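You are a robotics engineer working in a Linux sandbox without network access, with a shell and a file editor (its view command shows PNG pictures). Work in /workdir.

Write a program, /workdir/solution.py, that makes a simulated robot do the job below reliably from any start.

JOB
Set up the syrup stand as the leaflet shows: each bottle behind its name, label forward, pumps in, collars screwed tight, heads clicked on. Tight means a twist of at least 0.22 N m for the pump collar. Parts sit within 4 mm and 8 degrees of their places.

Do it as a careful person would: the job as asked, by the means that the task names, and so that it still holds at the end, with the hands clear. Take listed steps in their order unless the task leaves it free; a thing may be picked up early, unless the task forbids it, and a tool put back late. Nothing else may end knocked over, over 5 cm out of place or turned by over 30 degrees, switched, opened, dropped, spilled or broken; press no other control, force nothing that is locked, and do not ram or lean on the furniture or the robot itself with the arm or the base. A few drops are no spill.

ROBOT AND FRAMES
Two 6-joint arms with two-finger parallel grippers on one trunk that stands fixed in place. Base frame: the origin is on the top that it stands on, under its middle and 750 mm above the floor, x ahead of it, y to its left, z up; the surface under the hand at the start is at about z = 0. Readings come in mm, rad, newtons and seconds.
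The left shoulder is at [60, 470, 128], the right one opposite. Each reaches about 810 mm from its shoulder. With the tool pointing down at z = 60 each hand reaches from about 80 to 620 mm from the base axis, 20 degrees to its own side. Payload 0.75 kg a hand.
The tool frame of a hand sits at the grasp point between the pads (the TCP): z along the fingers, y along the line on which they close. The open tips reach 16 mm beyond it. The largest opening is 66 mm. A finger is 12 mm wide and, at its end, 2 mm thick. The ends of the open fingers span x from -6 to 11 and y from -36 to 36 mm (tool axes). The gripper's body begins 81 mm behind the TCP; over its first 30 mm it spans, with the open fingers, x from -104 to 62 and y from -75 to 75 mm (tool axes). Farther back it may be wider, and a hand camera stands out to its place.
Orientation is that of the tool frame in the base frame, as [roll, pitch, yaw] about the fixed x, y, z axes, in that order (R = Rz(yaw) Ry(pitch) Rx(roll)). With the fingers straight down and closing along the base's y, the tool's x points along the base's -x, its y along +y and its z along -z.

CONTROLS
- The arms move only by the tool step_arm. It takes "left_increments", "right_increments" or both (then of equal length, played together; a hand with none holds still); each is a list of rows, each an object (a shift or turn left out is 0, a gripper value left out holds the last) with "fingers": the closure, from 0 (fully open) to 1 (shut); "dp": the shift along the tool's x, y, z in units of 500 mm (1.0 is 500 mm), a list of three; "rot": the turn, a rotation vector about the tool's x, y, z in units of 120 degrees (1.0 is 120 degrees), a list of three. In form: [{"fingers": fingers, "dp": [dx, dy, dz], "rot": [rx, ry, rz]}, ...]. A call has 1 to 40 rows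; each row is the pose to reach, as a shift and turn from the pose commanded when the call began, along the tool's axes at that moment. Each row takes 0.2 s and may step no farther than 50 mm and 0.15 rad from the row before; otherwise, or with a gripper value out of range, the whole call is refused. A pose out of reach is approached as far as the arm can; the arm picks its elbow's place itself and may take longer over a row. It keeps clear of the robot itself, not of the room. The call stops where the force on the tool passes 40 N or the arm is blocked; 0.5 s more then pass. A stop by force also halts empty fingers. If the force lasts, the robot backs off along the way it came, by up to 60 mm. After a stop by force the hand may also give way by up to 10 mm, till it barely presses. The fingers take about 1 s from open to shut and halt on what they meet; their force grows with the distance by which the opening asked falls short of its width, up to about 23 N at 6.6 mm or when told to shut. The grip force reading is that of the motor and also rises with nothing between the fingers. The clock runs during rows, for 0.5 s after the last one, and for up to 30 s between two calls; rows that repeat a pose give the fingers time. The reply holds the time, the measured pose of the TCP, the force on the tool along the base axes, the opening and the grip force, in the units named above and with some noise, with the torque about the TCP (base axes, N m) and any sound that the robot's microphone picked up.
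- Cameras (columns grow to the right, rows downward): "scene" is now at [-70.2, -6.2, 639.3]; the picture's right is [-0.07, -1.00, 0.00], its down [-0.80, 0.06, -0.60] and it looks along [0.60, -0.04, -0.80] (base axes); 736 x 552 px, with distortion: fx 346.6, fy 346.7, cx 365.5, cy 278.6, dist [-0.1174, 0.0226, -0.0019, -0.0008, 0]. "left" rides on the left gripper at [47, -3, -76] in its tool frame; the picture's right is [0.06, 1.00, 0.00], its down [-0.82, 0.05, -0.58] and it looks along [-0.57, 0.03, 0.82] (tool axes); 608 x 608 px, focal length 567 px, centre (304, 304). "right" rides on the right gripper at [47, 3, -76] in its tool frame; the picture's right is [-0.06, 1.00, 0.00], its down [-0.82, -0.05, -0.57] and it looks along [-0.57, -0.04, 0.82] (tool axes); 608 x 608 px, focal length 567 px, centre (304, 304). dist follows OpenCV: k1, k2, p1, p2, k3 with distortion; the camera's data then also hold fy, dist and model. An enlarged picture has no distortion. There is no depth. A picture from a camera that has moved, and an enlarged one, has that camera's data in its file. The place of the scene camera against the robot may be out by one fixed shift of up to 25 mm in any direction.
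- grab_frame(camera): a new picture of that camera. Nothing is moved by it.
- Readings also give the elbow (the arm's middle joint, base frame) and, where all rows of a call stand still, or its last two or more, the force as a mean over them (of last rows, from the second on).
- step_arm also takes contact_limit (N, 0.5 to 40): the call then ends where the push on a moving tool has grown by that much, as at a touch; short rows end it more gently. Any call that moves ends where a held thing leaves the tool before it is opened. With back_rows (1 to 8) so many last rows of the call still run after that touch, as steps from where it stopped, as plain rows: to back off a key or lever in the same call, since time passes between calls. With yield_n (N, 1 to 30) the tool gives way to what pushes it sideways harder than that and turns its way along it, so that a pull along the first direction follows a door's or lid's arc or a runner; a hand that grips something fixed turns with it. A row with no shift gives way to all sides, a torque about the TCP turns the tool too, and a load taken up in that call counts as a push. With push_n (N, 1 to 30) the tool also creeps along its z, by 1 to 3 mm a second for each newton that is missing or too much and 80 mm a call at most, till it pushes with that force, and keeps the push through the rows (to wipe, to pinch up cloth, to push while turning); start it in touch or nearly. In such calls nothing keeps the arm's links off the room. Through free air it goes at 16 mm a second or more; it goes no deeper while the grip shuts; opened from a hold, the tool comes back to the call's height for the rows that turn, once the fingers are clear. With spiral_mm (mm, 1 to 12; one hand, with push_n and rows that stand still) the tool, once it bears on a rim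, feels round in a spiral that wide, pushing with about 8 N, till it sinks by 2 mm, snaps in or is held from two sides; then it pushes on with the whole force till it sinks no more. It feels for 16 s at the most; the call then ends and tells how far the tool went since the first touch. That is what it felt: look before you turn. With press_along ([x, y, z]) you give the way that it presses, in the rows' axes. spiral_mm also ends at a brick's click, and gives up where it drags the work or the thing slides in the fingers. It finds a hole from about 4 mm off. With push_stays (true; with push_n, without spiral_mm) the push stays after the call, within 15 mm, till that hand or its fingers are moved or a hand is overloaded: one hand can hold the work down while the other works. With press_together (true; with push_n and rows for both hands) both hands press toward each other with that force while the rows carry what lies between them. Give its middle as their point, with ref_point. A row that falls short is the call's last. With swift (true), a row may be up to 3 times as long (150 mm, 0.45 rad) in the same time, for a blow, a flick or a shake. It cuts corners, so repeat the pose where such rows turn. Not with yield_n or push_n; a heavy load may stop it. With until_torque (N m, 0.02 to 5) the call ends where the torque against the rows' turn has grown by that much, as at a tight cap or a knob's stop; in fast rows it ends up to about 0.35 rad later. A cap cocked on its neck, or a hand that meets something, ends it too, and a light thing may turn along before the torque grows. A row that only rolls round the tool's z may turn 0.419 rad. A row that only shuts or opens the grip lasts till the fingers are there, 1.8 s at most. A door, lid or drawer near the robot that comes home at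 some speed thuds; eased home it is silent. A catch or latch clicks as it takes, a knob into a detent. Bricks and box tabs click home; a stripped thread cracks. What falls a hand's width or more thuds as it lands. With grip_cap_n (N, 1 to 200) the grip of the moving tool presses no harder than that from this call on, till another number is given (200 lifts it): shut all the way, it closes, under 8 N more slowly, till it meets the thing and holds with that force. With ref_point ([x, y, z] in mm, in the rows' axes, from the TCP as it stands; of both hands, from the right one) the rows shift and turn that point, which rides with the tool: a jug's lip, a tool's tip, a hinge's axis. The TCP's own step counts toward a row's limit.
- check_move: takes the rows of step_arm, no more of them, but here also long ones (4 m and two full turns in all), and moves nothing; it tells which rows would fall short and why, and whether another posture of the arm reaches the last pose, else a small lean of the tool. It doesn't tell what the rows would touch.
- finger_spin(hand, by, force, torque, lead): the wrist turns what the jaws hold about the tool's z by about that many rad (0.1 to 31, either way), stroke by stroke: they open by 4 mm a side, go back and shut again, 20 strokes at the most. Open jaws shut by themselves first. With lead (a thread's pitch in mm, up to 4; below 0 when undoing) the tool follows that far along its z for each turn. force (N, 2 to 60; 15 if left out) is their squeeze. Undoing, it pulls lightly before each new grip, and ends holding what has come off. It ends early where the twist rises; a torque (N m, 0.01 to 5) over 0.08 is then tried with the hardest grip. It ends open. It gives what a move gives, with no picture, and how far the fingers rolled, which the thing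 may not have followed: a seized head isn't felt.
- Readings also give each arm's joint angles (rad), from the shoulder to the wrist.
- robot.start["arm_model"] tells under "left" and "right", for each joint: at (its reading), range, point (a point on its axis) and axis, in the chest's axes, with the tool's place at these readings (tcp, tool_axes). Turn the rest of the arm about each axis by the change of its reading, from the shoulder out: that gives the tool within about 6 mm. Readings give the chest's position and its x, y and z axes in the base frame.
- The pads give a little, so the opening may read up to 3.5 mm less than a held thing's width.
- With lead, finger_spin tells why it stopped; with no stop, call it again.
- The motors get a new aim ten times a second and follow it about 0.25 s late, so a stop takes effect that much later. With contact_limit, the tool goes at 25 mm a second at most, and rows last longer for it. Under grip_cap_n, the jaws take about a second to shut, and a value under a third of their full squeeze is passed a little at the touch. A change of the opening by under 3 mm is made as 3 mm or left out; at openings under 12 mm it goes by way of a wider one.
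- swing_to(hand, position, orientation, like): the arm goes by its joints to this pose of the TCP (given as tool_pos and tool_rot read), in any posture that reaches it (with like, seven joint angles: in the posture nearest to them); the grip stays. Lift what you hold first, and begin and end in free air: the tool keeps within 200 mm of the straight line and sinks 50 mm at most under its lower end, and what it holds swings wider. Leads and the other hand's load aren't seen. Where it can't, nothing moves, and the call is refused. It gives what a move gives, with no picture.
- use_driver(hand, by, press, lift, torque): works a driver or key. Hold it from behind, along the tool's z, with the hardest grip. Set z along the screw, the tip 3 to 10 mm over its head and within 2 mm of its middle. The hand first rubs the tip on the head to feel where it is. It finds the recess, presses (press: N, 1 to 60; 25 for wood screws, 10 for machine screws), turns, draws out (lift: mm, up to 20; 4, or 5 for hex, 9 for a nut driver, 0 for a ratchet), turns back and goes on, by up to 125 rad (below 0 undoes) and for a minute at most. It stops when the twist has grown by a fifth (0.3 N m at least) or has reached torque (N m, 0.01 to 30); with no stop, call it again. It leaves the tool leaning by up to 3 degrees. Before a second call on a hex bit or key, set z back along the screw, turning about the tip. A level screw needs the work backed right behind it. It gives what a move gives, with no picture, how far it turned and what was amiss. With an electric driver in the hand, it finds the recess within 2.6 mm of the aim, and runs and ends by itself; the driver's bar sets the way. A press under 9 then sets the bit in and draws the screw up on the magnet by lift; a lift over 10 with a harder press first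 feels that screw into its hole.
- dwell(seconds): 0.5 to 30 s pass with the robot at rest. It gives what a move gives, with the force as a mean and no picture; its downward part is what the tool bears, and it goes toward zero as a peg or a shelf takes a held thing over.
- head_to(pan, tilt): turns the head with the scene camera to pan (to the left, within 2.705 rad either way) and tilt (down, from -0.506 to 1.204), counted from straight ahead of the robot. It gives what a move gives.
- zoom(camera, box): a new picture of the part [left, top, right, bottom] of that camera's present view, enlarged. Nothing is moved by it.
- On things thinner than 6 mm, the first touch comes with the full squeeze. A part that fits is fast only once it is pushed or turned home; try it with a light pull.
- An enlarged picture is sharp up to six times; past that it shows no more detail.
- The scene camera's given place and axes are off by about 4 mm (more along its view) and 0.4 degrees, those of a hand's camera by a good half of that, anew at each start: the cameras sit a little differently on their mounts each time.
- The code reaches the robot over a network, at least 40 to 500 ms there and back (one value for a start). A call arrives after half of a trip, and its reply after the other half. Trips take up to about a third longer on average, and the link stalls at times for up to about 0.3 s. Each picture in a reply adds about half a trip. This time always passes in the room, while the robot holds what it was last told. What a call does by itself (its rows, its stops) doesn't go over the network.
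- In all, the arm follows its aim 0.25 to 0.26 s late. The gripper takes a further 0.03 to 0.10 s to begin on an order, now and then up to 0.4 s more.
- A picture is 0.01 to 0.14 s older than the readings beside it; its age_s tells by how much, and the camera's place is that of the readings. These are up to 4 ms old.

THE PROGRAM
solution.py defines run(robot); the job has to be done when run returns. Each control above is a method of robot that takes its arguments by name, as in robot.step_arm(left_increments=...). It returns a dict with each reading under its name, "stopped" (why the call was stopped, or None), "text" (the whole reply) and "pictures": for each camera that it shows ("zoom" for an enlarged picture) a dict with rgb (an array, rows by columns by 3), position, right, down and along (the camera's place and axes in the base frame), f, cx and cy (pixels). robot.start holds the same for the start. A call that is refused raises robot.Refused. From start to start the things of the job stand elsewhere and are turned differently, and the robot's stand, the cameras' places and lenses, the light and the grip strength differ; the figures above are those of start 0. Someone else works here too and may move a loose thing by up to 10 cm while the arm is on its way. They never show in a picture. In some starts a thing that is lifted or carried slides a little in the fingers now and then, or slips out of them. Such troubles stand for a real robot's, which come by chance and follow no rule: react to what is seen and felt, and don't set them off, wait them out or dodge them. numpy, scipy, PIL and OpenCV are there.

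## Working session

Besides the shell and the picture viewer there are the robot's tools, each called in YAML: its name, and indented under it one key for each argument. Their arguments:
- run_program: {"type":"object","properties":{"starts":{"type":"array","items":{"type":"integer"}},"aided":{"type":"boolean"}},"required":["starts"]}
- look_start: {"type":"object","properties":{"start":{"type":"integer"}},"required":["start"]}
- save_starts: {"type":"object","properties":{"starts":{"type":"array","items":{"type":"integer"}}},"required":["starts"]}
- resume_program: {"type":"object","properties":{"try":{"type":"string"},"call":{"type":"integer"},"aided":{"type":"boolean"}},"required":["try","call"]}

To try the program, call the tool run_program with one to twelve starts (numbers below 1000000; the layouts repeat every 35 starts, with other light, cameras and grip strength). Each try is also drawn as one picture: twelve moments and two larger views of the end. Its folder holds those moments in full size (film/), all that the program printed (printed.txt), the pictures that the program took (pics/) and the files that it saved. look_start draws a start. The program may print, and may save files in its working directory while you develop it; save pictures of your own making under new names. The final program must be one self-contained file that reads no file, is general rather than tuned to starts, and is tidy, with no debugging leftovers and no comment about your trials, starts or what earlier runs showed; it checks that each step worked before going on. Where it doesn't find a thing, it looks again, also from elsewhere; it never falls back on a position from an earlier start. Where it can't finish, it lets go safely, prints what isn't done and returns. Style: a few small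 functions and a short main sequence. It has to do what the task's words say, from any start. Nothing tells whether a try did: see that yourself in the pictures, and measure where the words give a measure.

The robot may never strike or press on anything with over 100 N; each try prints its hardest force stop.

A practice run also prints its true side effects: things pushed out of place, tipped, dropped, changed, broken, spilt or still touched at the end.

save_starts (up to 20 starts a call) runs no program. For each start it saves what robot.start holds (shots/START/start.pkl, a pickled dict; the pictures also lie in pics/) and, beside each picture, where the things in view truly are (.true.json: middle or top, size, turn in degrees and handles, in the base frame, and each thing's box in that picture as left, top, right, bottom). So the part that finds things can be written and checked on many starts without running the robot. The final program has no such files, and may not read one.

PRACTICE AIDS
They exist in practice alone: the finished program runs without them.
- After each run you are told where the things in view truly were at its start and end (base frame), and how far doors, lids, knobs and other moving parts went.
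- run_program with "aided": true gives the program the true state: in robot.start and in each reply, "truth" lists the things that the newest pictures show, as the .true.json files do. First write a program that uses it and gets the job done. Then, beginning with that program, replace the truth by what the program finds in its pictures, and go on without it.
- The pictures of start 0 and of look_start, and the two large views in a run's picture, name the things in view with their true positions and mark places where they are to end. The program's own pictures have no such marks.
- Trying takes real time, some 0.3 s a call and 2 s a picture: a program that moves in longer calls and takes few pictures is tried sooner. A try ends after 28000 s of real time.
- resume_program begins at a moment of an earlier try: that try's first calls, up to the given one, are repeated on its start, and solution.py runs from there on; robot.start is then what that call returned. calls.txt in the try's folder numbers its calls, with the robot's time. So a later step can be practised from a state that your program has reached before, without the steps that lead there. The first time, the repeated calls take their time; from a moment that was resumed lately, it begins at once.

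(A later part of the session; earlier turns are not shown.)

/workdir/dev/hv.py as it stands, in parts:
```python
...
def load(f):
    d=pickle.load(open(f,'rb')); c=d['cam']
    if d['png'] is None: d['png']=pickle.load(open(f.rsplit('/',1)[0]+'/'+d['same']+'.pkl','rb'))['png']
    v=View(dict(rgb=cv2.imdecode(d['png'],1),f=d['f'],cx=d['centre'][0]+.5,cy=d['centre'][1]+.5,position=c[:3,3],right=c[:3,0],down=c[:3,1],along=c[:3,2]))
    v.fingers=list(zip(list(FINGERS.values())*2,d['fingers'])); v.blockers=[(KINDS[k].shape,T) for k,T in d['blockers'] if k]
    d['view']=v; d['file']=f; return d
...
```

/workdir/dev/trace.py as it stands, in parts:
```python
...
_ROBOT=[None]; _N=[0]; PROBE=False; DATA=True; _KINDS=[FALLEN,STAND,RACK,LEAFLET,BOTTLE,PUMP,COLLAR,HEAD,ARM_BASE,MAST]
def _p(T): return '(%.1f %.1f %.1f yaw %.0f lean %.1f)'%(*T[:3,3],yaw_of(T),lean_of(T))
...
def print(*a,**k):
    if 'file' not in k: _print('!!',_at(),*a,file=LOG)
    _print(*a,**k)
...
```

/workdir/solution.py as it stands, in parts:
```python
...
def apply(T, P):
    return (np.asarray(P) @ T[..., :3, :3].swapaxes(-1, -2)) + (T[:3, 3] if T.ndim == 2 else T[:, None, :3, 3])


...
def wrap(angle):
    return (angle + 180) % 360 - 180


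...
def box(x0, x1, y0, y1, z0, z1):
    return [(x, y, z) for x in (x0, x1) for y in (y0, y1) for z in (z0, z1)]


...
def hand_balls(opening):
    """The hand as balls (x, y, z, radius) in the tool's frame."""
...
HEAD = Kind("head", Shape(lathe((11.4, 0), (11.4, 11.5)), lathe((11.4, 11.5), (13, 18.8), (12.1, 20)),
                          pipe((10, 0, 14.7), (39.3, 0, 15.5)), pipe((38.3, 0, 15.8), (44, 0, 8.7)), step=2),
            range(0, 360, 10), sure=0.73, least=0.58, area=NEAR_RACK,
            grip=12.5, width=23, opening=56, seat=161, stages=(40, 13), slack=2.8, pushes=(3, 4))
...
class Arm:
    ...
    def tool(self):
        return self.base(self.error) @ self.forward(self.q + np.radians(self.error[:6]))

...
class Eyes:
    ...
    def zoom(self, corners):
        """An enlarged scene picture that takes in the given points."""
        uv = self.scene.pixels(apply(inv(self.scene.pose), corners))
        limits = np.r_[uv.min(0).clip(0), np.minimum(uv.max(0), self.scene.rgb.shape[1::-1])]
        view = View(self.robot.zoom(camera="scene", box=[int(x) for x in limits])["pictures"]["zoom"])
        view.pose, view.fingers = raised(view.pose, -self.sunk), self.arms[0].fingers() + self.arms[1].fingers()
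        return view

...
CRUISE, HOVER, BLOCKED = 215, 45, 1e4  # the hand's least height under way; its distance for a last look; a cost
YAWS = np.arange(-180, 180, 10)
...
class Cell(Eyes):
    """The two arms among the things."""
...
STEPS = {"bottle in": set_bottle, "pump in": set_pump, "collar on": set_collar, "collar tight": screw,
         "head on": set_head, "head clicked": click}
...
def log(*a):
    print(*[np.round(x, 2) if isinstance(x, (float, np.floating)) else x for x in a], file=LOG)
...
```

```bash
cd /workdir && cat src/c_fit.py src/d_arm.py
```

```text
# ---------------------------------------------------------------- fitting shapes to pictures

def sample(image, uv):
    return cv2.remap(image, np.float32(uv), None, cv2.INTER_LINEAR)


class View:
    """An undistorted picture with its camera and its edge maps."""

    def __init__(self, picture):
        self.rgb, self.f = picture["rgb"], picture["f"]
        self.centre = np.array([picture["cx"], picture["cy"]]) - 0.5
        axes = np.array([picture["right"], picture["down"], picture["along"]]).T
        self.pose = frame(picture["position"], Rotation.from_matrix(axes).as_matrix())
        level = np.log(cv2.GaussianBlur(np.float32(self.rgb), (0, 0), 0.8) + 15)
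        self.gx, self.gy = cv2.Sobel(level, -1, 1, 0) / 8, cv2.Sobel(level, -1, 0, 1) / 8
        self.fingers, self.blockers, self.maps = [], [], {}

    def pixels(self, Q):
        """Pixels of points given in the camera's frame."""
        return Q[..., :2] / np.maximum(Q[..., 2:], 1) * self.f + self.centre

    def shows(self, Q):
        """Which points, given in the camera's frame, are in the picture and not hidden."""
        uv = self.pixels(Q)
        ok = (uv > 3).all(-1) & (uv < np.array(self.rgb.shape[1::-1]) - 4).all(-1) & (Q[..., 2] > 20)
        for shape, T in self.fingers + self.blockers:
            M = inv(T) @ self.pose
            ok[ok] = ~shape.hides(apply(M, Q[ok]), M[:3, 3])
        return ok

    def colours(self, T, P):
        """Colours (0..1) at the points P of a thing that stands at T."""
        return sample(self.rgb, self.pixels(apply(inv(self.pose) @ T, P))[None])[0] / np.float32(255)

    def tint(self, T, P, share=1.0):
        """Hue and saturation of the most vivid `share` of those points; the rest may be glare."""
        colours = sorted(self.colours(T, P), key=lambda rgb: rgb.min() / (rgb.max() + 0.01))[:round(share * len(P))]
        return cv2.cvtColor(np.median(colours, 0)[None, None], cv2.COLOR_RGB2HSV)[0, 0, :2]

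    def edges(self, blur):
        """Edge strength (0..255) for eight directions, widened by `blur` pixels."""
        if blur not in self.maps:
            if blur:
                disc = cv2.getStructuringElement(cv2.MORPH_ELLIPSE, (blur | 1, blur | 1))
                maps = [cv2.GaussianBlur(cv2.dilate(m, disc), (0, 0), 0.6 * blur) for m in self.edges(0)]
            else:
                g = [np.sqrt(np.square(self.gx * np.cos(a) + self.gy * np.sin(a)).mean(2))
                     for a in np.arange(8) * np.pi / 8]
                maps = [255 - 255 / (1 + np.square(np.maximum(g[k] - g[k - 4], 0) / 0.02)) for k in range(8)]
            self.maps[blur] = np.uint8(maps)
            self.maps[blur][:, [0, -1]] = self.maps[blur][:, :, [0, -1]] = 0
        return self.maps[blur]

    def edge_at(self, blur, u, v, normal):
        maps = self.edges(blur)
        way = np.round(np.arctan2(normal[..., 1], normal[..., 0]) * 8 / np.pi).astype(int) % 8
        return maps[way, (v + 0.5).astype(int).clip(0, maps.shape[1] - 1),
                    (u + 0.5).astype(int).clip(0, maps.shape[2] - 1)] / np.float32(255)

    def outline(self, shape, M):
        """Indices of the edge points that show of a shape that stands at M in the camera's frame."""
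        i = shape.outline(inv(M)[:3, 3])
        return i[self.shows(apply(M, shape.points[i]))]

    def trace(self, shape, M, i):
        """Pixels and normals of some edge points of a shape that stands at M in the camera's frame."""
        uv = self.pixels(apply(M, shape.points[i]))
        t = self.pixels(apply(M, shape.points[i] + shape.along[i])) - uv
        return uv, t[:, ::-1] * [1, -1] / (norm(t, axis=1, keepdims=True) + 1e-9)

    def evidence(self, shape, T, chance):
        """By how much more than by `chance` the outline of a shape that stands at T lies on edges."""
        M = inv(self.pose) @ T
        i = self.outline(shape, M)
        uv, normal = self.trace(shape, M, i)
        return shape.weight[i] @ (self.edge_at(3, *uv.T, normal) - chance)


def linearise(shape, view, to_camera, x, root):
    """The outline's pixels, their normals, their change with the whitened unknowns, and their weights."""
    M = to_camera(x)
    i = view.outline(shape, M)
    uv, normal = view.trace(shape, M, i)
    moved = [view.pixels(apply(to_camera(x + 1e-3 * column), shape.points[i])) for column in root.T]
    return uv, normal, (np.stack(moved, -1) - uv[..., None]) * 1e3, shape.weight[i]


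def search(view, uv, normal, J, weight, z0, blurs, size=1500):
    """Coarse-to-fine random search for the step that lays the outline on edges."""
    rng, n = np.random.default_rng(0), len(z0)
    tries = np.vstack([np.zeros(n), 1.2 * rng.normal(size=(3 * size, n)) - z0])
    motion = np.einsum("nia,nib->ab", J, J) / len(J)
    for blur in blurs:
        on_edges = [weight @ view.edge_at(blur, *(uv.T[..., None] + J.swapaxes(0, 1) @ some.T), normal[:, None])
                    for some in np.array_split(tries, len(tries) // 150)]
        score = np.hstack(on_edges) / weight.sum() - 0.004 * np.square(tries + z0).sum(1)
        best = tries[np.argsort(-score)[:size // 15]]
        jitter = np.linalg.cholesky(inv(4 * np.eye(n) + motion * min(n, 6) / max(blur, 1) ** 2))
        tries = np.vstack([best, np.repeat(best, 14, 0) + rng.normal(size=(14 * len(best), n)) @ jitter.T])
    return best[0]


def snap(view, uv, normal, J, weight, z0, reach):
    """Robust least-squares step onto the nearest edges; also its information and the outline's support."""
    s = np.linspace(-reach, reach, 33)
    at = uv[:, None] + s[:, None] * normal[:, None]
    g = np.square(sample(view.gx, at) * normal[:, None, :1] + sample(view.gy, at) * normal[:, None, 1:]).mean(2)
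    strength = ((g > np.roll(g, 1, 1)) & (g >= np.roll(g, -1, 1)) & (np.abs(s) < reach)) * g / (g + 0.015 ** 2)
    j = (strength * np.exp(-2 * (s / reach) ** 2)).argmax(1)
    found, A, z = weight * strength[np.arange(len(j)), j], np.einsum("ni,nia->na", normal, J), np.zeros(len(z0))
    for _ in range(6):
        miss = s[j] - A @ z
        w = found / (1 + (4 * miss / reach) ** 2) / 1.5 ** 2
        info = A.T @ (A * w[:, None]) + np.eye(len(z))
        z = np.linalg.solve(info, A.T @ (w * s[j]) - z0)
    return z, info, found[np.abs(miss) < 0.6 * reach].sum() / weight.sum()


def fit(shape, view, to_camera, x0, spread):
    """Unknowns near x0 for which `to_camera(x)` lays the shape on the view; their spread; the support (0..1)."""
    root, z, rough = np.linalg.cholesky(spread), np.zeros(len(x0)), ((9, 9, 5, 5), (3, 3, 0, 0))
    for stage in (*rough, 4, 3, 2.5, 2):
        outline = linearise(shape, view, to_camera, x0 + root @ z, root)
        if outline[3].sum() < 10:
            return x0, spread, 0.0
        if stage in rough:
            z += search(view, *outline, z, stage)
        else:
            step, info, support = snap(view, *outline, z, stage)
            z += step
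    return x0 + root @ z, root @ inv(info) @ root.T, support


def best_turn(shape, view, pose):
    """The turn about its own axis that lays the most of a shape's outline on edges; small turns are favoured."""
    return max(range(-180, 180, 6),
               key=lambda yaw: view.evidence(shape, pose @ upright(yaw=yaw), 0.5) - min(0.12 * abs(yaw), 7))


def scan(shape, view, spots, yaws, step):
    """Rows (score, x, y, z, yaw) that tell how well the shape, stood on each spot, lies on the view's edges."""
    rows, to_camera, tiles = [np.zeros((0, 5))], inv(view.pose), spots // (25 * step)
    for tile in np.unique(tiles, axis=0):
        here = spots[(tiles == tile).all(1)]
        middle = here.mean(0)
        shifts = np.float32((here - middle) @ view.pose[:3, :3])
        blur, scores = int(np.clip(step * view.f / apply(to_camera, middle)[2], 3, 15)) | 1, []
        for yaw in yaws:
            M = to_camera @ upright(*middle, yaw)
            i = shape.outline(inv(M)[:3, 3])
            u, v = view.pixels(np.float32(apply(M, shape.points[i])) + shifts[:, None]).T
            scores.append(np.average(view.edge_at(blur, u, v, view.trace(shape, M, i)[1][:, None]), 0, shape.weight[i]))
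        rows.append(np.c_[np.max(scores, 0), here, np.take(yaws, np.argmax(scores, 0))])
    return np.vstack(rows)


# ---------------------------------------------------------------- arms

UPPER_ARM, ELBOW_OFFSET, FOREARM, WRIST = 305.94, 0.1974, 300.0, 199.7
JOINT_RANGE = np.array([[-3.0, -1.75, -1.0, -2.9, 0.25, -2.95], [3.0, 1.18, 3.05, 2.9, 2.15, 2.95]])
SAG, DEAD_BAND = np.array([0, 15, 6, 0, 1, 0]) / 1000, np.array([2.5, 10, 6, 2, 2, 2]) / 1000


class Arm:
    """One arm, moved in true poses: its readings are corrected by `error`, which is found by eye."""

    def __init__(self, robot, name):
        self.robot, self.name = robot, name
        self.shoulder = np.add(robot.start["arm_model"][name]["point"][1], robot.start["chest position"])
        # joint offsets, camera mount, arm base
        self.error = np.zeros(18)
        self.spread = spread_of([1.5, 1, 1, 4, 2, 1.5], [2] * 3, [0.3] * 3, [12, 12, 3], [0.3] * 3)
        self.way = np.zeros(6)  # the direction in which each joint last went
        self.friction = 5.0     # the most that `bears` has read in free air
        self.load = self.held = None    # the part in the hand and its pose there
        self.origin = self.goal = None  # where that was taken and where it is to go
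        self.read(robot.start)
        self.mount = inv(self.forward(self.q)) @ View(robot.start["pictures"][name]).pose

    def forward(self, q):
        """Tool poses as read, for joint angles."""
        waist, upper, fore = q[..., 0], q[..., 1] + ELBOW_OFFSET, q[..., 1] + q[..., 2]
        out, up = (UPPER_ARM * f(upper) + FOREARM * f(fore) for f in (np.sin, np.cos))
        wrist = self.shoulder + np.stack([out * np.cos(waist), out * np.sin(waist), up], -1)
        turn = Rotation.from_euler("ZY", np.stack([waist, fore], -1)) * Rotation.from_euler("ZYZ", q[..., 3:])
        return frame(wrist, turn.as_matrix()) @ upright(z=WRIST)

    def inverse(self, T):
        """Joint angles for tool poses as read."""
        x, y, z = (T[..., :3, 3] - WRIST * T[..., :3, 2] - self.shoulder).T
        cosine = (x * x + y * y + z * z - UPPER_ARM ** 2 - FOREARM ** 2) / (2 * UPPER_ARM * FOREARM)
        waist, bend = np.arctan2(y, x), np.arccos(np.clip(cosine, -1, 1))
        upper = np.arctan2(np.hypot(x, y), z) - np.arctan2(FOREARM * np.sin(bend), UPPER_ARM + FOREARM * np.cos(bend))
        forearm = Rotation.from_euler("ZY", np.stack([waist, upper + bend], -1))
        wrist = (forearm.inv() * Rotation.from_matrix(T[..., :3, :3])).as_euler("ZYZ")
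        return np.concatenate([np.stack([waist, upper - ELBOW_OFFSET, bend + ELBOW_OFFSET], -1), wrist], -1)

    def base(self, error):
        return frame(self.shoulder) @ nudge(error[12:]) @ frame(-self.shoulder)

    def tool(self):
        return self.base(self.error) @ self.forward(self.q + np.radians(self.error[:6]))

    def camera(self, q, error):
        return self.base(error) @ self.forward(q + np.radians(error[:6])) @ self.mount @ nudge(error[6:12])

    def joints(self, T):
        """Joint readings at which the tool truly is at T."""
        return self.inverse(inv(self.base(self.error)) @ T) - np.radians(self.error[:6])

    def room(self, T):
        """How far the joints are from their ends (rad), and the wrist from the end of its reach (170 mm)."""
        q = self.joints(T)
        reach = (UPPER_ARM + FOREARM) * np.cos((q[..., 2] - ELBOW_OFFSET) / 2)
        return np.minimum(np.minimum(q - JOINT_RANGE[0], JOINT_RANGE[1] - q).min(-1), (600 - reach) / 170)

    def aimed(self, T, point, up=0):
        """Tool poses, shifted level till the camera sees a point that many degrees above the picture's middle."""
        camera = T @ self.mount @ nudge([0, 0, 0, up, 0, 0])
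        eye, ray = camera[..., :3, 3], camera[..., :3, 2]
        return frame(point - eye - ray * (point[2] - eye[..., 2:]) / ray[..., 2:]) @ T

    def bearing(self, T):
        """The direction from the shoulder to a pose."""
        return np.degrees(np.arctan2(*(T[:3, 3] - self.shoulder)[1::-1]))

    def line(self, poses, step=30):
        """Poses, one a row, on straight lines through the given ones, easing in and out."""
        marks = []
        for T in poses:
            yaw, *lean = Rotation.from_matrix((T @ DOWN)[:3, :3]).as_euler("ZYX", degrees=True)
            marks.append(np.r_[T[:3, 3], self.bearing(T) + wrap(yaw - self.bearing(T)), lean])
        rows = []
        for a, b in zip(marks, marks[1:]):
            size = max(norm((b - a)[:3]) / step, np.abs(b - a)[3:].sum() / 5.5)
            n = int(size + min(size, 2)) + 1
            speed = np.minimum(np.minimum(np.arange(n), np.arange(n)[::-1]) + 1, 3)
            rows += list(a + np.outer(speed.cumsum() / speed.sum(), b - a))
        rows = np.array(rows)
        return frame(rows[:, :3], Rotation.from_euler("ZYX", rows[:, 3:], degrees=True).as_matrix()) @ DOWN

    def read(self, reply):
        value = lambda key: np.array(reply[f"{self.name}_{key}"], float)
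        self.q = self.inverse(frame(value("tool_pos"), Rotation.from_euler("xyz", value("tool_rot")).as_matrix()))
        self.opening, self.twist = float(value("opening")), -value("moment") @ self.tool()[:3, 2]
        # the upward force on the tool, taken from the shoulder's torque, which friction blurs least
        (*out, up), (*level, vertical) = self.tool()[:3, 3] - self.shoulder, value("ft_force")
        self.bears = vertical - up * np.dot(level, out) / np.dot(out, out)
        return reply

    def rows(self, path):
        """Rows that lead through true poses; a joint that turns round is led across its dead band."""
        way, mark = self.way, self.q
        aims = [mark - SAG + way * DEAD_BAND]
        for q in self.joints(path):
            moved = np.abs(q - mark) > 0.002
            way, mark = np.where(moved, np.sign(q - mark), way), np.where(moved, q, mark)
            aims.append(q - SAG + way * DEAD_BAND)
        aims = self.forward(np.array(aims))
        return [{"dp": (D[:3, 3] / 500).tolist(), "rot": (rotvec(D) / np.radians(120)).tolist()}
                for D in inv(aims[0]) @ aims[1:]], way

    def play(self, rows, **options):
        return self.read(self.robot.step_arm(**{self.name + "_increments": rows}, **options))

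    def follow(self, path, **options):
        if self.room(path).min() < -0.15:
            raise Trouble(f"the {self.name} arm cannot reach")
        for part in np.array_split(path, len(path) // 39 + 1):
            rows, self.way = self.rows(part)
            reply = self.play(rows + rows[-1:], **options)
            if reply["stopped"]:
                break
        return reply

    def move(self, T, step=30, **options):
        return self.follow(self.line([self.tool(), T], step), **options)

    def settle(self, T):
        """Correct the tool's pose till the readings say that it is at T."""
        for _ in range(3):
            if max(norm((T - self.tool())[:3, 3] * [1, 1, 0.6]), 60 * norm(rotvec(inv(T) @ self.tool()))) > 1.3:
                self.move(T, 10)

    def creep(self, T, step, force=2.5):
        """Go on to T in short moves till the tool bears `force` or something snaps; tells whether it did snap."""
        way, miss = (T - self.tool())[:3, 3], 0
        for left in np.linspace(1, 0, int(norm(way) / step) + 2)[1:]:
            aim = frame(-left * way) @ T
            reply = self.move(aim + 0.35 * miss, 10)
            miss, snapped = self.tool() - aim, "snap" in reply["text"]
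            if snapped or reply["stopped"] or self.bears > self.friction + force:
                break
        if self.bears > self.friction + 1:
            self.move(frame(way / norm(way) * (self.friction - self.bears) / 2.5) @ self.tool(), 10)
        return snapped

    def grip(self, opening, **options):
        """Set the fingers' opening; 0 shuts them on what is between."""
        return self.play([{"fingers": float(np.clip(1 - opening / 66, 0, 1))}] * 2, **options)

    def roll(self, by, **options):
        """Turn the hand about its own axis (rad)."""
        n = int(abs(by) / 0.4) + 1
        return self.play([{"rot": [0, 0, np.degrees(by) * (k + 1) / n / 120]} for k in range(n)], **options)

    def holds(self, kind):
        return abs(self.opening - kind.width) < 4

    def fingers(self):
        return [(shape, self.tool() @ upright(y=side * self.opening / 2)) for side, shape in FINGERS.items()]

    def look(self):
        view = View(self.robot.grab_frame(camera=self.name)["pictures"][self.name])
        self.q = self.inverse(view.pose @ inv(self.mount))
        view.pose, view.fingers = self.camera(self.q, self.error), self.fingers()
        if self.load:
            self.load.pose = self.tool() @ self.held
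        return view
```

```bash
cd /workdir && cat dev/resume.py && cat dev/trace.py && cat > tmp/x_across.py <<'EOF'

_g0=grasps; _F=[False]
def grasps(kind,opening):
    come,hold,pen=_g0(kind,opening)
    if _F[0]:
        yaw=np.meshgrid(np.arange(9),YAWS,indexing='ij')[1]; skew=np.where(np.abs(yaw)<115,yaw,wrap(yaw+180))
        pen=pen+BLOCKED*(np.abs(skew)<=_SK[0])
    return come,hold,pen
_SK=[60]
_p0=Cell.plan
def _pl(self,thing,start,goal):
    _F[0]=thing.kind is HEAD and start is thing.pose and start[2,3]<20 and not getattr(thing,'relaid',False)
    r=_p0(self,thing,start,goal); _F[0]=False; return r
Cell.plan=_pl
def _shot(c,arm):
    T=arm.tool(); B=hand_balls(arm.opening); P=apply(T,B[:,:3]); v=c.zoom(box(*np.c_[P.min(0)-40,P.max(0)+40].ravel()))
    cv2.imwrite('hand%04d.png'%_ROBOT[0].n,v.rgb[...,::-1])
_pk0=pick
def pick(c,t,g):
    a=_pk0(c,t,g); log('HELD',_p(a.held)); 
    if not getattr(t,'relaid',False): _SK[0]+=12
    t.relaid=True; return a
del STEPS['head clicked']
EOF
python3 dev/resume.py runs/041_start243 553 tmp/x_across.py; python3 -m py_compile solution.py
```

```text
"""usage: resume.py runs/xxx call  -> builds solution.py that goes on from that call"""
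import sys,base64,glob
s=''.join(open(f).read() for f in sorted(glob.glob('src/*.py'))+['dev/rec.py','dev/trace.py'])
b=base64.b64encode(open('%s/state%04d.pkl'%(sys.argv[1],int(sys.argv[2])),'rb').read()).decode()
s+='''
import base64,types
def _run(robot):
    S=pickle.loads(base64.b64decode(%r)); robot.n=%d
    c=Cell.__new__(Cell); c.robot=robot; c.arms=[]; r=robot.dwell(seconds=0.5)
    for name,v in zip(('left','right'),S['arms']):
        a=Arm.__new__(Arm); a.robot,a.name=robot,name; a.shoulder,a.error,a.spread,a.way,a.mount,a.friction=v; a.load=a.held=a.origin=a.goal=None; a.read(r); c.arms.append(a)
    K={k.name:k for k in _KINDS}; c.things=[Thing(K[t[0]],*t[1:]) for t in S['things']]
    c.slots=[Slot(y,[c.things[i] for i in p],d) for y,h,p,d in S['slots']]; c.sunk=S['sunk']; c.stand=c.things[S['stand']]; c.rack=c.things[S['rack']]; c.mistaken=[]; _OFF[0]=S['off']
    v=View.__new__(View); v.f,v.centre,v.pose,sh=S['scene']; v.rgb=np.zeros(sh,np.uint8); c.scene=v
    _go(c)
def _go(c):
    work(c); c.park()
'''%(b,int(sys.argv[2]))
if len(sys.argv)>3: s+=open(sys.argv[3]).read()
open('solution.py','w').write(s)


import traceback


_ROBOT=[None]; _N=[0]; PROBE=False; DATA=True; _KINDS=[FALLEN,STAND,RACK,LEAFLET,BOTTLE,PUMP,COLLAR,HEAD,ARM_BASE,MAST]
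def _p(T): return '(%.1f %.1f %.1f yaw %.0f lean %.1f)'%(*T[:3,3],yaw_of(T),lean_of(T))
def _t(T): return '(%.1f %.1f %.1f yaw %.0f tilt %.0f)'%(*T[:3,3],yaw_of(T@DOWN),lean_of(T@DOWN))
def _at(): return '#%d t%.0f'%(_ROBOT[0].n,_ROBOT[0].clock)
def _wrap(owner,name,after=None,before=None):
    f=owner[name] if isinstance(owner,dict) else getattr(owner,name)
    def g(*a,**k):
        st=before(*a,**k) if before else None
        r=f(*a,**k)
        if after: after(r,st,*a,**k)
        return r
    if isinstance(owner,dict): owner[name]=g
    else: setattr(owner,name,g)
def _true(thing,pose):
    tr=_ROBOT[0].truth
    if not tr or _OFF[0] is None: return None
    if isinstance(tr,dict): tr=tr.get('things',[])
    n={'fallen bottle':'syrup','bottle':'syrup','pump':'dip pump','collar':'collar','head':'pump head','stand':'syrup stand','rack':'rack'}.get(thing.kind.name,'?')
    c=apply(pose,{'fallen bottle':(-4,0,24.4),'bottle':(0,0,66),'pump':(0,0,-42),'collar':(0,0,9.5),'head':(16.5,0,10)}.get(thing.kind.name,(0,0,17)))-_OFF[0]
    tr=[t for t in tr if t['name'].endswith(n) and 'centre' in t]
    if not tr: return None
    t=min(tr,key=lambda t:norm(t['centre']-c))
    return dict(t,err=(c-t['centre']),dyaw=wrap(yaw_of(pose)-t['yaw']+90),off=_OFF[0])
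_OFF=[None]
def _loc(r,st,cell,view,thing,sig,*a):
    fr=sys._getframe(2); names=[]
    while fr and len(names)<4:
        if fr.f_code.co_name not in ('g','<genexpr>','refit','relocate'): names.append(fr.f_code.co_name)
        fr=fr.f_back
    who=names[0]
    if who in ('find','find_parts'): return
    D=inv(thing.pose)@r[0]; scene=view.pose[2,3]>500; t=_true(thing,r[0])
    _N[0]+=1; tag='o%03d_%s'%(_N[0],thing.kind.name)
    if DATA: pickle.dump(dict(png=cv2.imencode('.png',view.rgb)[1] if getattr(view,'tag',None) is None else None,same=getattr(view,'tag',None),f=view.f,centre=view.centre,cam=view.pose,fingers=[T for _,T in view.fingers],blockers=[(next((k.name for k in _KINDS if k.shape is s),None),T) for s,T in view.blockers],prior=thing.pose,pose=r[0],sig=sig,who=who,scene=scene,axes=a[0] if a else None,true=t,sup=r[1]),open(tag+'.pkl','wb'))
    if getattr(view,'tag',None) is None: view.tag=tag
    log('   ',_at(),who,'S' if scene else 'H',tag,_p(r[0]),'moved',(r[0]-thing.pose)[:3,3].round(1),np.degrees(rotvec(D)).round(1),'sup %.2f'%r[1],t and 'ERR %s yaw %.0f TILT %s'%(t['err'].round(1),t['dyaw'] if len(thing.kind.yaws)>1 else 0,t.get('tilt')) or '')
_wrap(Eyes,'locate',_loc)
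def _off(r,st,c):
    y=min((-30,-80,-130),key=lambda y:abs(y-c.stand.pose[1,3])); _OFF[0]=np.r_[c.stand.pose[:2,3]-(263,y),0]; log('OFF',_OFF[0])
_wrap(Eyes,'find_furniture',_off)
_wrap(Eyes,'track',lambda r,st,c,t:r and log('   SHIFTED',t.kind.name,_p(t.pose)))
_wrap(Eyes,'find',lambda r,st,c,kind,*a:log(_at(),'FOUND',kind.name,[(_p(t.pose),round(float(t.quality),2),round(t.hue)) for t in r]))
_wrap(Eyes,'read_faces',lambda r,st,c,v,b:log('   faces',{k:round(float(x),2) for k,x in b.faces.items()}))
_wrap(Eyes,'find_furniture',lambda r,st,c:log('stand',_p(c.stand.pose),'sunk',c.sunk))
_wrap(Eyes,'read_plate',lambda r,st,c,v,s:log('   plate',s.y,r))
_wrap(Cell,'travel',lambda r,st,c,arm,T:log('  ',_at(),'travel',arm.name,_t(T)))
_wrap(Cell,'halfway',lambda r,st,c,t,g:log('   halfway',r[0],r[1] is not None and _p(r[1])))
_wrap(Cell,'calibrate',lambda r,st,c,arm:log('CAL',arm.name,arm.error))
_G=globals()
_wrap(_G,'fit',lambda r,st,shape,view,f,x0,*a,**k:len(x0)==18 and log('    cal sup %.2f'%r[2],r[0][:6],r[0][12:15]))
_wrap(_G,'pick',lambda arm,st,c,t,g:log('  ',_at(),'PICKED',t.kind.name,arm.name,'open',arm.opening,'grip pt',apply(arm.held,[0,0,t.kind.grip]).round(1)),lambda c,t,g:log('  ',_at(),'PICK',t.kind.name,_p(t.pose),'cost %.0f'%c.plan(t,t.pose,g)[0]))
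_B=[]
_wrap(Arm,'play',lambda r,st,arm,*a,**k:_B.append((arm.tool()[:3,3],arm.bears)))
_wrap(Arm,'creep',lambda r,st,arm,T,*a:log('    ',_at(),'creep',len(_B),'SNAP' if r else '','off',(arm.tool()-T)[:3,3].round(1),'z/F',' '.join('%.1f/%.0f'%(p[2]-T[2,3],b) for p,b in _B[-9:]),'lat',' '.join('%.1f'%norm((p-T[:3,3])[:2]) for p,b in _B[-5:])),lambda *a:_B.clear())
_wrap(Arm,'settle',lambda r,st,arm,T,*a:log('    ',_at(),'settle',_ROBOT[0].n-st,(arm.tool()-T)[:3,3].round(1)),lambda *a:_ROBOT[0].n)
_wrap(Arm,'roll',lambda r,st,arm,by,**k:log('    ',_at(),'roll %.2f/%.2f twist %.2f z %.1f'%(arm.q[5]-st,by,arm.twist,arm.tool()[2,3])),lambda arm,*a,**k:arm.q[5])
def _state(c):
    ix=c.things.index
    return dict(arms=[(a.shoulder,a.error,a.spread,a.way,a.mount,a.friction) for a in c.arms],things=[(t.kind.name,t.pose,t.quality,t.hue,t.faces) for t in c.things],
        slots=[(s.y,0,[ix(t) for t in s.parts],s.done) for s in c.slots],sunk=c.sunk,stand=ix(c.stand),rack=ix(c.rack),off=_OFF[0],scene=(c.scene.f,c.scene.centre,c.scene.pose,c.scene.rgb.shape))
def _step(k):
    def before(c,slot):
        log('==',_at(),k,slot.y); pickle.dump(_state(c),open('state%04d.pkl'%_ROBOT[0].n,'wb'))
    def after(r,st,c,slot):
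        if PROBE: c.locate(c.close_up(slot.parts[-1]),slot.parts[-1],(2,2,3,FIXED,FIXED,6))
    _wrap(STEPS,k,after,before)
for _k in STEPS: _step(_k)
_print=print
def print(*a,**k):
    if 'file' not in k: _print('!!',_at(),*a,file=LOG)
    _print(*a,**k)
_wrap(_G,'gauge',lambda r,st,c,arm:PROBE and arm.load.kind is PUMP and c.locate(c.close_up(arm.load),arm.load,(2,2,2,1.5,1.5,1)))
import sys
_run=run
def run(robot):
    _ROBOT[0]=Rec(robot)
    try: _run(_ROBOT[0])
    except Exception as e:
        log(traceback.format_exc()); print('CRASH',repr(e)[:200])
    import resource; log('END',_at(),'RSS',resource.getrusage(0).ru_maxrss//1024,'cpu',round(time.process_time()))
```

resume_program:
  try: "041_start243"
  call: 553
  aided: true

```text
start 243: the program ran to its end; ended at 972 s after 54 calls; force stops 0; side effects: none; picture: runs/049_start243/film.png
truly, at the start (base frame, mm): vanilla syrup middle [192.0, 200.0, 66.0], turned -101.0 degrees; dip pump middle [383.0, -255.0, 82.0], turned -90.0 degrees; cherry syrup middle [311.0, 126.0, 66.0], turned -108.0 degrees; dip pump middle [383.0, -310.0, 82.0], turned -90.0 degrees; mint syrup middle [174.0, -28.0, 66.0], turned -87.0 degrees; dip pump middle [383.0, -365.0, 82.0], turned -90.0 degrees; pump collar middle [80.0, -184.0, 10.0], turned -97.0 degrees; pump head middle [170.0, -389.0, 10.0], turned 19.0 degrees; pump collar middle [164.0, -252.0, 10.0], turned -95.0 degrees; pump head middle [239.0, -326.0, 10.0], turned -3.0 degrees; pump collar middle [318.0, -256.0, 10.0], turned -104.0 degrees; pump head middle [284.0, -368.0, 10.0], turned -6.0 degrees; crank middle [391.0, 401.0, 19.0], turned -93.0 degrees; domed thumb nut middle [333.0, 470.0, 10.0], turned -90.0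 degrees; mill case middle [313.0, 610.0, 53.0], turned -90.0 degrees; mill leaflet middle [567.0, 610.0, 133.0], turned -90.0 degrees
truly, at the end (base frame, mm): vanilla syrup middle [263.0, 4.0, 76.0], turned -90.0 degrees; dip pump middle [263.0, -166.0, 100.0], turned -94.0 degrees; cherry syrup middle [263.0, -80.0, 76.0], turned -93.0 degrees; dip pump middle [263.0, -81.0, 100.0], turned 70.0 degrees; mint syrup middle [263.0, -165.0, 76.0], turned -93.0 degrees; dip pump middle [263.0, 4.0, 100.0], turned -89.0 degrees; pump collar middle [263.0, 4.0, 140.0], turned -60.0 degrees; pump collar middle [263.0, -80.0, 140.0], turned -109.0 degrees; pump head middle [239.0, -326.0, 10.0], turned -3.0 degrees; pump collar middle [263.0, -165.0, 140.0], turned -116.0 degrees; pump head middle [284.0, -368.0, 10.0], turned -6.0 degrees; syrup stand middle [263.0, -80.0, 17.0], turned -90.0 degrees; mill case middle [313.0, 610.0, 53.0], turned -90.0 degrees; domed thumb nut middle [333.0, 470.0, 10.0], turned -90.0 degrees; thumb nut middle [263.0, 470.0, 9.0], turned -90.0 degrees; crank middle [391.0, 401.0, 19.0], turned -93.0 degrees
Trying again: there is no free way for the right hand.
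Trying again: row 1 steps farther than a row can; nothing moved.
CRASH AttributeError("'View' object has no attribute 'fingers'")
```

```bash
cd /workdir && cut -c1-230 runs/049_start243/log.txt | head -70; tail -25 runs/049_start243/moves.txt | cut -c1-250
```

```text
== #554 t866 head on 85
   halfway 323.11 (150.0 -80.0 0.0 yaw 90 lean 0.0)
   #554 t866 PICK head (157.0 -383.9 0.0 yaw -70 lean 0.0) cost 261
   #556 t887 travel right (184.6 -384.0 52.1 yaw 180 tilt 45)
    #557 t887 sight H o001_head (155.4 -383.0 0.1 yaw -66 lean 0.0) moved [-1.6  0.9  0.1] [ 0. -0.  4.] sup 0.71 ERR [-2.9  2.1  0.1] yaw 5 TILT 0
      [561 step_arm t=892] right hand out of reach, approached as far as the arm can: row 2 (row 2: the arm would meet the robot's body; short by 6.0 mm and 0.0 rad)  
     #561 t892 creep 3  off [3.9 0.6 3.4] z/F 12.3/3 6.1/5 3.4/2 lat 12.7 6.3 3.9
    #562 t892 sight H o002_head (154.7 -380.7 0.6 yaw -58 lean 0.0) moved [-0.7  2.3  0.5] [0.  0.  7.9] sup 0.57 ERR [-0.6  2.4  0.6] yaw 11 TILT 1
    #564 t895 sight H o003_head (154.1 -380.5 0.4 yaw -62 lean 0.0) moved [-1.3  2.5  0.3] [-0.   0.   3.7] sup 0.62 ERR [-2.3  2.   0.4] yaw 6 TILT 0
      [565 step_arm t=897] right hand out of reach, approached as far as the arm can: row 5 (row 5: the arm would meet the robot's body; short by 5.0 mm and 0.0 rad)  
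      [566 step_arm t=898] right hand out of reach, approached as far as the arm can: row 1 (row 1: the arm would meet the robot's body; short by 3.0 mm and 0.0 rad)  
      [567 step_arm t=899] right hand out of reach, approached as far as the arm can: row 2 (row 2: the arm would meet the robot's body; short by 6.0 mm and 0.0 rad)  
     #567 t899 settle 3 [ 4.6 -0.2  3. ]
    #570 t903 gauge H o004_head (220.2 -376.3 67.4 yaw -37 lean 1.9) moved [1.  1.6 0.7] [-1.6  1.8 95.5] sup 0.61 ERR [-2.4  1.8  0.8] yaw 7 TILT 3
    #570 t903 gauge H o005_head (220.1 -376.2 67.3 yaw -38 lean 2.4) moved [0.9 1.6 0.6] [-2.   2.2 94.4] sup 0.61 ERR [-2.7  1.5  0.6] yaw 6 TILT 3
   #570 t903 PICKED head right open 22.4 grip pt [ 7.9 -1.1  6.3]
HELD (16.6 -1.5 15.3 yaw 49 lean 43.7)
   #572 t920 travel right (151.5 -80.5 62.6 yaw -51 tilt 44)
    #573 t920 gauge H o006_head (148.5 -81.6 31.4 yaw 91 lean 0.8) moved [-0.4  0.3 -0.3] [-0.3 -0.3  1.1] sup 0.55 ERR [-2.8  0.2  1.2] yaw 8 TILT 2
    #573 t920 gauge H o007_head (148.1 -81.2 31.6 yaw 91 lean 1.2) moved [-0.7  0.7 -0.1] [ 0.  -0.1  0.9] sup 0.59 ERR [-3.   0.6  1.3] yaw 8 TILT 2
    #576 t924 gauge H o008_head (150.2 -78.7 15.8 yaw 89 lean 0.6) moved [-0. -0.  0.] [-0.2 -0.1 -0.8] sup 0.60 ERR [-2.5  0.9  1. ] yaw 7 TILT 1
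    #576 t924 gauge H o009_head (150.2 -79.0 15.8 yaw 87 lean 0.6) moved [ 0.1 -0.3 -0. ] [-0.4  0.9 -2.9] sup 0.64 ERR [-1.9  0.7  0.7] yaw 5 TILT 1
     #577 t925 settle 1 [-0.6  0.3 -0.6]
     #584 t932 creep 7  off [-0.6  1.   4.6] z/F 14.8/4 12.4/3 9.8/2 6.6/2 4.9/-1 4.6/10 4.6/2 lat 0.5 0.8 1.6 1.3 1.1
    #585 t932 gauge H o010_head (150.0 -79.5 1.3 yaw 89 lean 0.3) moved [-0.1  0.1  0.1] [ 0.2 -0.2 -0.6] sup 0.57 ERR [-1.8  0.1  1.3] yaw 6 TILT 0
    #585 t932 gauge H o011_head (150.1 -79.6 1.2 yaw 88 lean 0.3) moved [-0.1  0.1  0.1] [ 0.2  0.3 -1.6] sup 0.60 ERR [-1.5  0.1  1.1] yaw 5 TILT 0
   #588 t938 PICK head (150.0 -80.0 0.0 yaw 90 lean 0.0) cost 63
!! #589 t939 Trying again: there is no free way for the right hand.
      [591 step_arm t=944] right hand out of reach, approached as far as the arm can: row 3 (row 3: the arm would meet the robot's body; short by 10.0 mm and 0.0 rad)  
      [592 step_arm t=947] right hand out of reach, approached as far as the arm can: row 12 (row 12: joint 5 at its end (1 is at the shoulder); short by 8.0 mm and 0.0 rad)  
      [593 step_arm t=950] right hand out of reach, approached as far as the arm can: row 2 (row 2: joint 5 at its end (1 is at the shoulder); short by 8.0 mm and 0.0 rad)  
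    #594 t950 track S o012_stand (258.0 -91.2 0.0 yaw -0 lean 0.0) moved [ 0.  -0.1  0. ] [ 0.  0. -0.] sup 0.67 ERR [ 0.  -0.1  0. ] yaw 180 TILT 0
== #596 t950 head on 0
   #596 t950 PICK head (150.0 -80.0 0.0 yaw 90 lean 0.0) cost 28
      [598 step_arm t=956] right hand out of reach, approached as far as the arm can: row 2 (row 2: joint 5 at its end (1 is at the shoulder); short by 7.0 mm and 0.0 rad)  
!! #599 t956 Trying again: row 1 steps farther than a row can; nothing moved.
      [602 step_arm t=960] right hand out of reach, approached as far as the arm can: row 2 (row 2: joint 5 at its end (1 is at the shoulder); short by 9.0 mm and 0.0 rad)  
      [603 step_arm t=962] right hand out of reach, approached as far as the arm can: row 2 (row 2: joint 5 at its end (1 is at the shoulder); short by 7.0 mm and 0.0 rad)  
    #604 t962 track S o013_stand (258.1 -91.3 -0.0 yaw -0 lean 0.0) moved [ 0.1 -0.1 -0. ] [ 0.   0.  -0.1] sup 0.51 ERR [ 0.1 -0.1 -0. ] yaw 180 TILT 0
#605 t962 FOUND stand []
#607 t962 FOUND head []
== #607 t962 head on -85
Traceback (most recent call last):
  File "solution.py", line 1516, in run
    try: _run(_ROBOT[0])
         ~~~~^^^^^^^^^^^
  File "solution.py", line 1530, in _run
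    _go(c)
    ~~~^^^
  File "solution.py", line 1532, in _go
    work(c); c.park()
    ~~~~^^^
  File "solution.py", line 1372, in work
    list(STEPS.values())[slot.done](cell, slot)
    ~~~~~~~~~~~~~~~~~~~~~~~~~~~~~~~^^^^^^^^^^^^
  File "solution.py", line 1448, in g
    r=f(*a,**k)
  File "solution.py", line 1314, in set_head
    put_on(cell, easiest(cell, HEAD, slot), slot)
                 ~~~~~~~^^^^^^^^^^^^^^^^^^
  File "solution.py", line 1257, in easiest
    return min(cell.seek(kind), key=lambda t: (apart(t.pose, goal) > 30, cell.plan(t, t.pose, goal)[0]))
               ~~~~~~~~~^^^^^^
  File "solution.py", line 988, in seek
    self.comb(kind)
    ~~~~~~~~~^^^^^^
  File "solution.py", line 975, in comb
    worth = np.where(self.scene.shows(apply(inv(self.scene.pose), spots)), 1.0, 10)
                     ~~~~~~~~~~~~~~~~^^^^^^^^^^^^^^^^^^^^^^^^^^^^^^^^^^^^
  File "solution.py", line 311, in shows
572 step_arm right 30 [154.3, -57.8, 57.4] [-1.0, 12.6, -2.5] [-0.18, 0.01, -0.11] 22.4 26.7 
574 step_arm right 3 [156.2, -57.2, 66.2] [0.3, 2.0, -5.3] [0.12, 0.08, 0.08] 22.4 26.2 
575 step_arm right 6 [155.8, -55.3, 41.9] [-0.2, 2.0, 3.3] [-0.16, -0.13, -0.07] 22.4 25.4 
577 step_arm right 2 [155.6, -56.2, 38.9] [0.2, -0.5, 2.4] [-0.03, 0.1, -0.03] 22.4 26.4 
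578 step_arm right 2 [155.7, -56.1, 37.2] [-0.3, 1.9, 3.6] [-0.16, 0.06, -0.13] 22.4 26.1 
579 step_arm right 2 [155.8, -56.1, 34.8] [0.3, 2.0, 3.0] [-0.18, 0.04, -0.14] 22.4 25.8 
580 step_arm right 2 [155.9, -56.0, 32.2] [0.2, 1.5, 1.4] [-0.18, 0.0, -0.09] 22.4 26.6 
581 step_arm right 2 [155.9, -57.1, 29.0] [0.0, 0.8, 2.3] [-0.16, -0.03, -0.1] 22.4 25.6 
582 step_arm right 2 [155.3, -55.1, 27.2] [-0.2, -10.9, 1.9] [0.18, 0.03, 0.12] 22.4 25.7 
583 step_arm right 2 [155.4, -55.3, 26.9] [-2.4, 6.3, 9.0] [-0.12, 0.06, -0.14] 22.4 26.2 
584 step_arm right 2 [155.5, -55.4, 26.9] [-1.0, 10.4, -0.5] [0.14, 0.08, 0.02] 22.4 26.5 
586 step_arm right 2 [155.5, -57.5, 25.2] [-0.3, 8.6, -1.9] [-0.11, -0.11, -0.05] 30.6 0.1 
587 step_arm right 2 [155.5, -57.6, 25.3] [-0.3, 7.0, -2.6] [-0.01, -0.08, 0.01] 55.4 0.1 
588 step_arm right 7 [135.4, -36.0, 59.5] [2.3, -12.3, 0.3] [0.19, -0.01, 0.07] 55.4 0.2 
589 step_arm right 2 [135.3, -35.8, 59.6] [1.6, -9.8, 1.3] [0.16, -0.04, 0.08] 55.4 0.0 
590 step_arm right 2 [135.0, -35.9, 59.0] [0.6, -11.9, 0.8] [0.17, -0.01, 0.08] 55.4 0.0 
591 step_arm right 7 [129.1, -29.4, 68.4] [1.0, -12.5, 1.3] [0.19, -0.01, 0.08] 55.4 0.1 
592 step_arm right 14 [126.5, -31.4, 197.5] [0.9, -4.5, -4.7] [0.17, 0.1, 0.11] 55.4 0.1 
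593 step_arm right 26 [126.2, -31.8, 199.4] [1.8, -0.9, -4.5] [0.13, 0.14, 0.12] 55.4 0.0 
597 step_arm right 2 [126.3, -32.1, 200.6] [-0.4, 1.0, -4.2] [0.1, 0.1, 0.08] 55.4 0.1 
598 step_arm right 29 [126.4, -32.5, 202.6] [0.8, -1.6, -5.1] [0.19, 0.08, 0.12] 55.4 0.0 
600 step_arm right 2 [126.4, -32.5, 202.9] [-0.4, -0.8, -3.7] [0.16, 0.11, 0.12] 55.4 0.0 
601 step_arm right 2 [126.6, -32.3, 203.2] [0.2, -0.6, -3.5] [0.18, 0.07, 0.1] 55.4 0.1 
602 step_arm right 4 [126.6, -33.0, 208.9] [0.2, 5.6, -1.7] [0.07, 0.01, 0.04] 55.4 0.1 
603 step_arm right 25 [126.6, -33.6, 210.1] [-0.7, 7.6, -1.8] [0.17, 0.11, 0.11] 55.4 0.1 
```

```bash
cd /workdir && cp -r src old/src_049 && python3 - <<'EOF'
import pickle
s=pickle.load(open(sorted(__import__('glob').glob('shots/*/start.pkl'))[0],'rb'))
print(s['arm_model']['right']['range'])
EOF
cat dev/ed.py; cat dev/st.py; grep -n "out of reach" runs/04[0-8]*/log.txt | cut -c1-260 | sed 's/approached as far as the arm can//' | awk -F: '{print $1}' | sort | uniq -c
```

```text
[[-3.05433, 3.05433], [-1.81514, 1.22173], [0.0, 0.0], [0.03491, 3.10669], [-3.05433, 3.05433], [-1.8326, 2.19911], [-3.05433, 3.05433]]
import re
def sub(f,pairs):
    s=open(f).read()
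    for a,b in pairs:
        assert a in s,(f,a)
        s=s.replace(a,b)
    open(f,'w').write(s)
def between(f,a,b,new):
    s=open(f).read(); i=s.index(a); j=s.index(b,i) if b else len(s); open(f,'w').write(s[:i]+new+s[j:])
import glob,pickle,sys,time,types
exec(''.join(open(f).read() for f in sorted(glob.glob('src/*.py'))))
np.set_printoptions(suppress=True,precision=1,linewidth=200)
KINDS={k.name:k for k in (FALLEN,STAND,RACK,LEAFLET,BOTTLE,PUMP,COLLAR,HEAD,ARM_BASE,MAST)}
def state(f):
    S=pickle.load(open(f,'rb')); c=Cell.__new__(Cell); c.arms=[]
    for name,v in zip(('left','right'),S['arms']):
        a=Arm.__new__(Arm); a.name=name; a.shoulder,a.error,a.spread,a.way,a.mount,a.friction=v; a.load=a.held=a.origin=a.goal=None; a.opening=66
        a.q=a.joints(hand_pose([320,np.sign(a.shoulder[1])*480,280],0)); c.arms.append(a)
    c.things=[Thing(KINDS[t[0]],*t[1:]) for t in S['things']]
    c.slots=[Slot(y,[c.things[i] for i in p],d) for y,h,p,d in S['slots']]; c.sunk=S['sunk']; c.stand=c.things[S['stand']]; c.rack=c.things[S['rack']]; c.mistaken=[]
    return c
def gaps(c,arm,poses):
    balls=hand_balls(arm.opening); out=[]
    for B in (balls,np.pad(apply(arm.held, arm.load.kind.shape.sparse), ((0, 0), (0, 1)))) if arm.load else (balls,):
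        out.append((c.gaps(apply(poses,B[:,:3]),arm.load)-B[:,3]).min(1))
    return np.array(out).T


      1 runs/040_start201/log.txt
      5 runs/041_start235/log.txt
      1 runs/046_start243/log.txt
      2 runs/047_start243/log.txt
```

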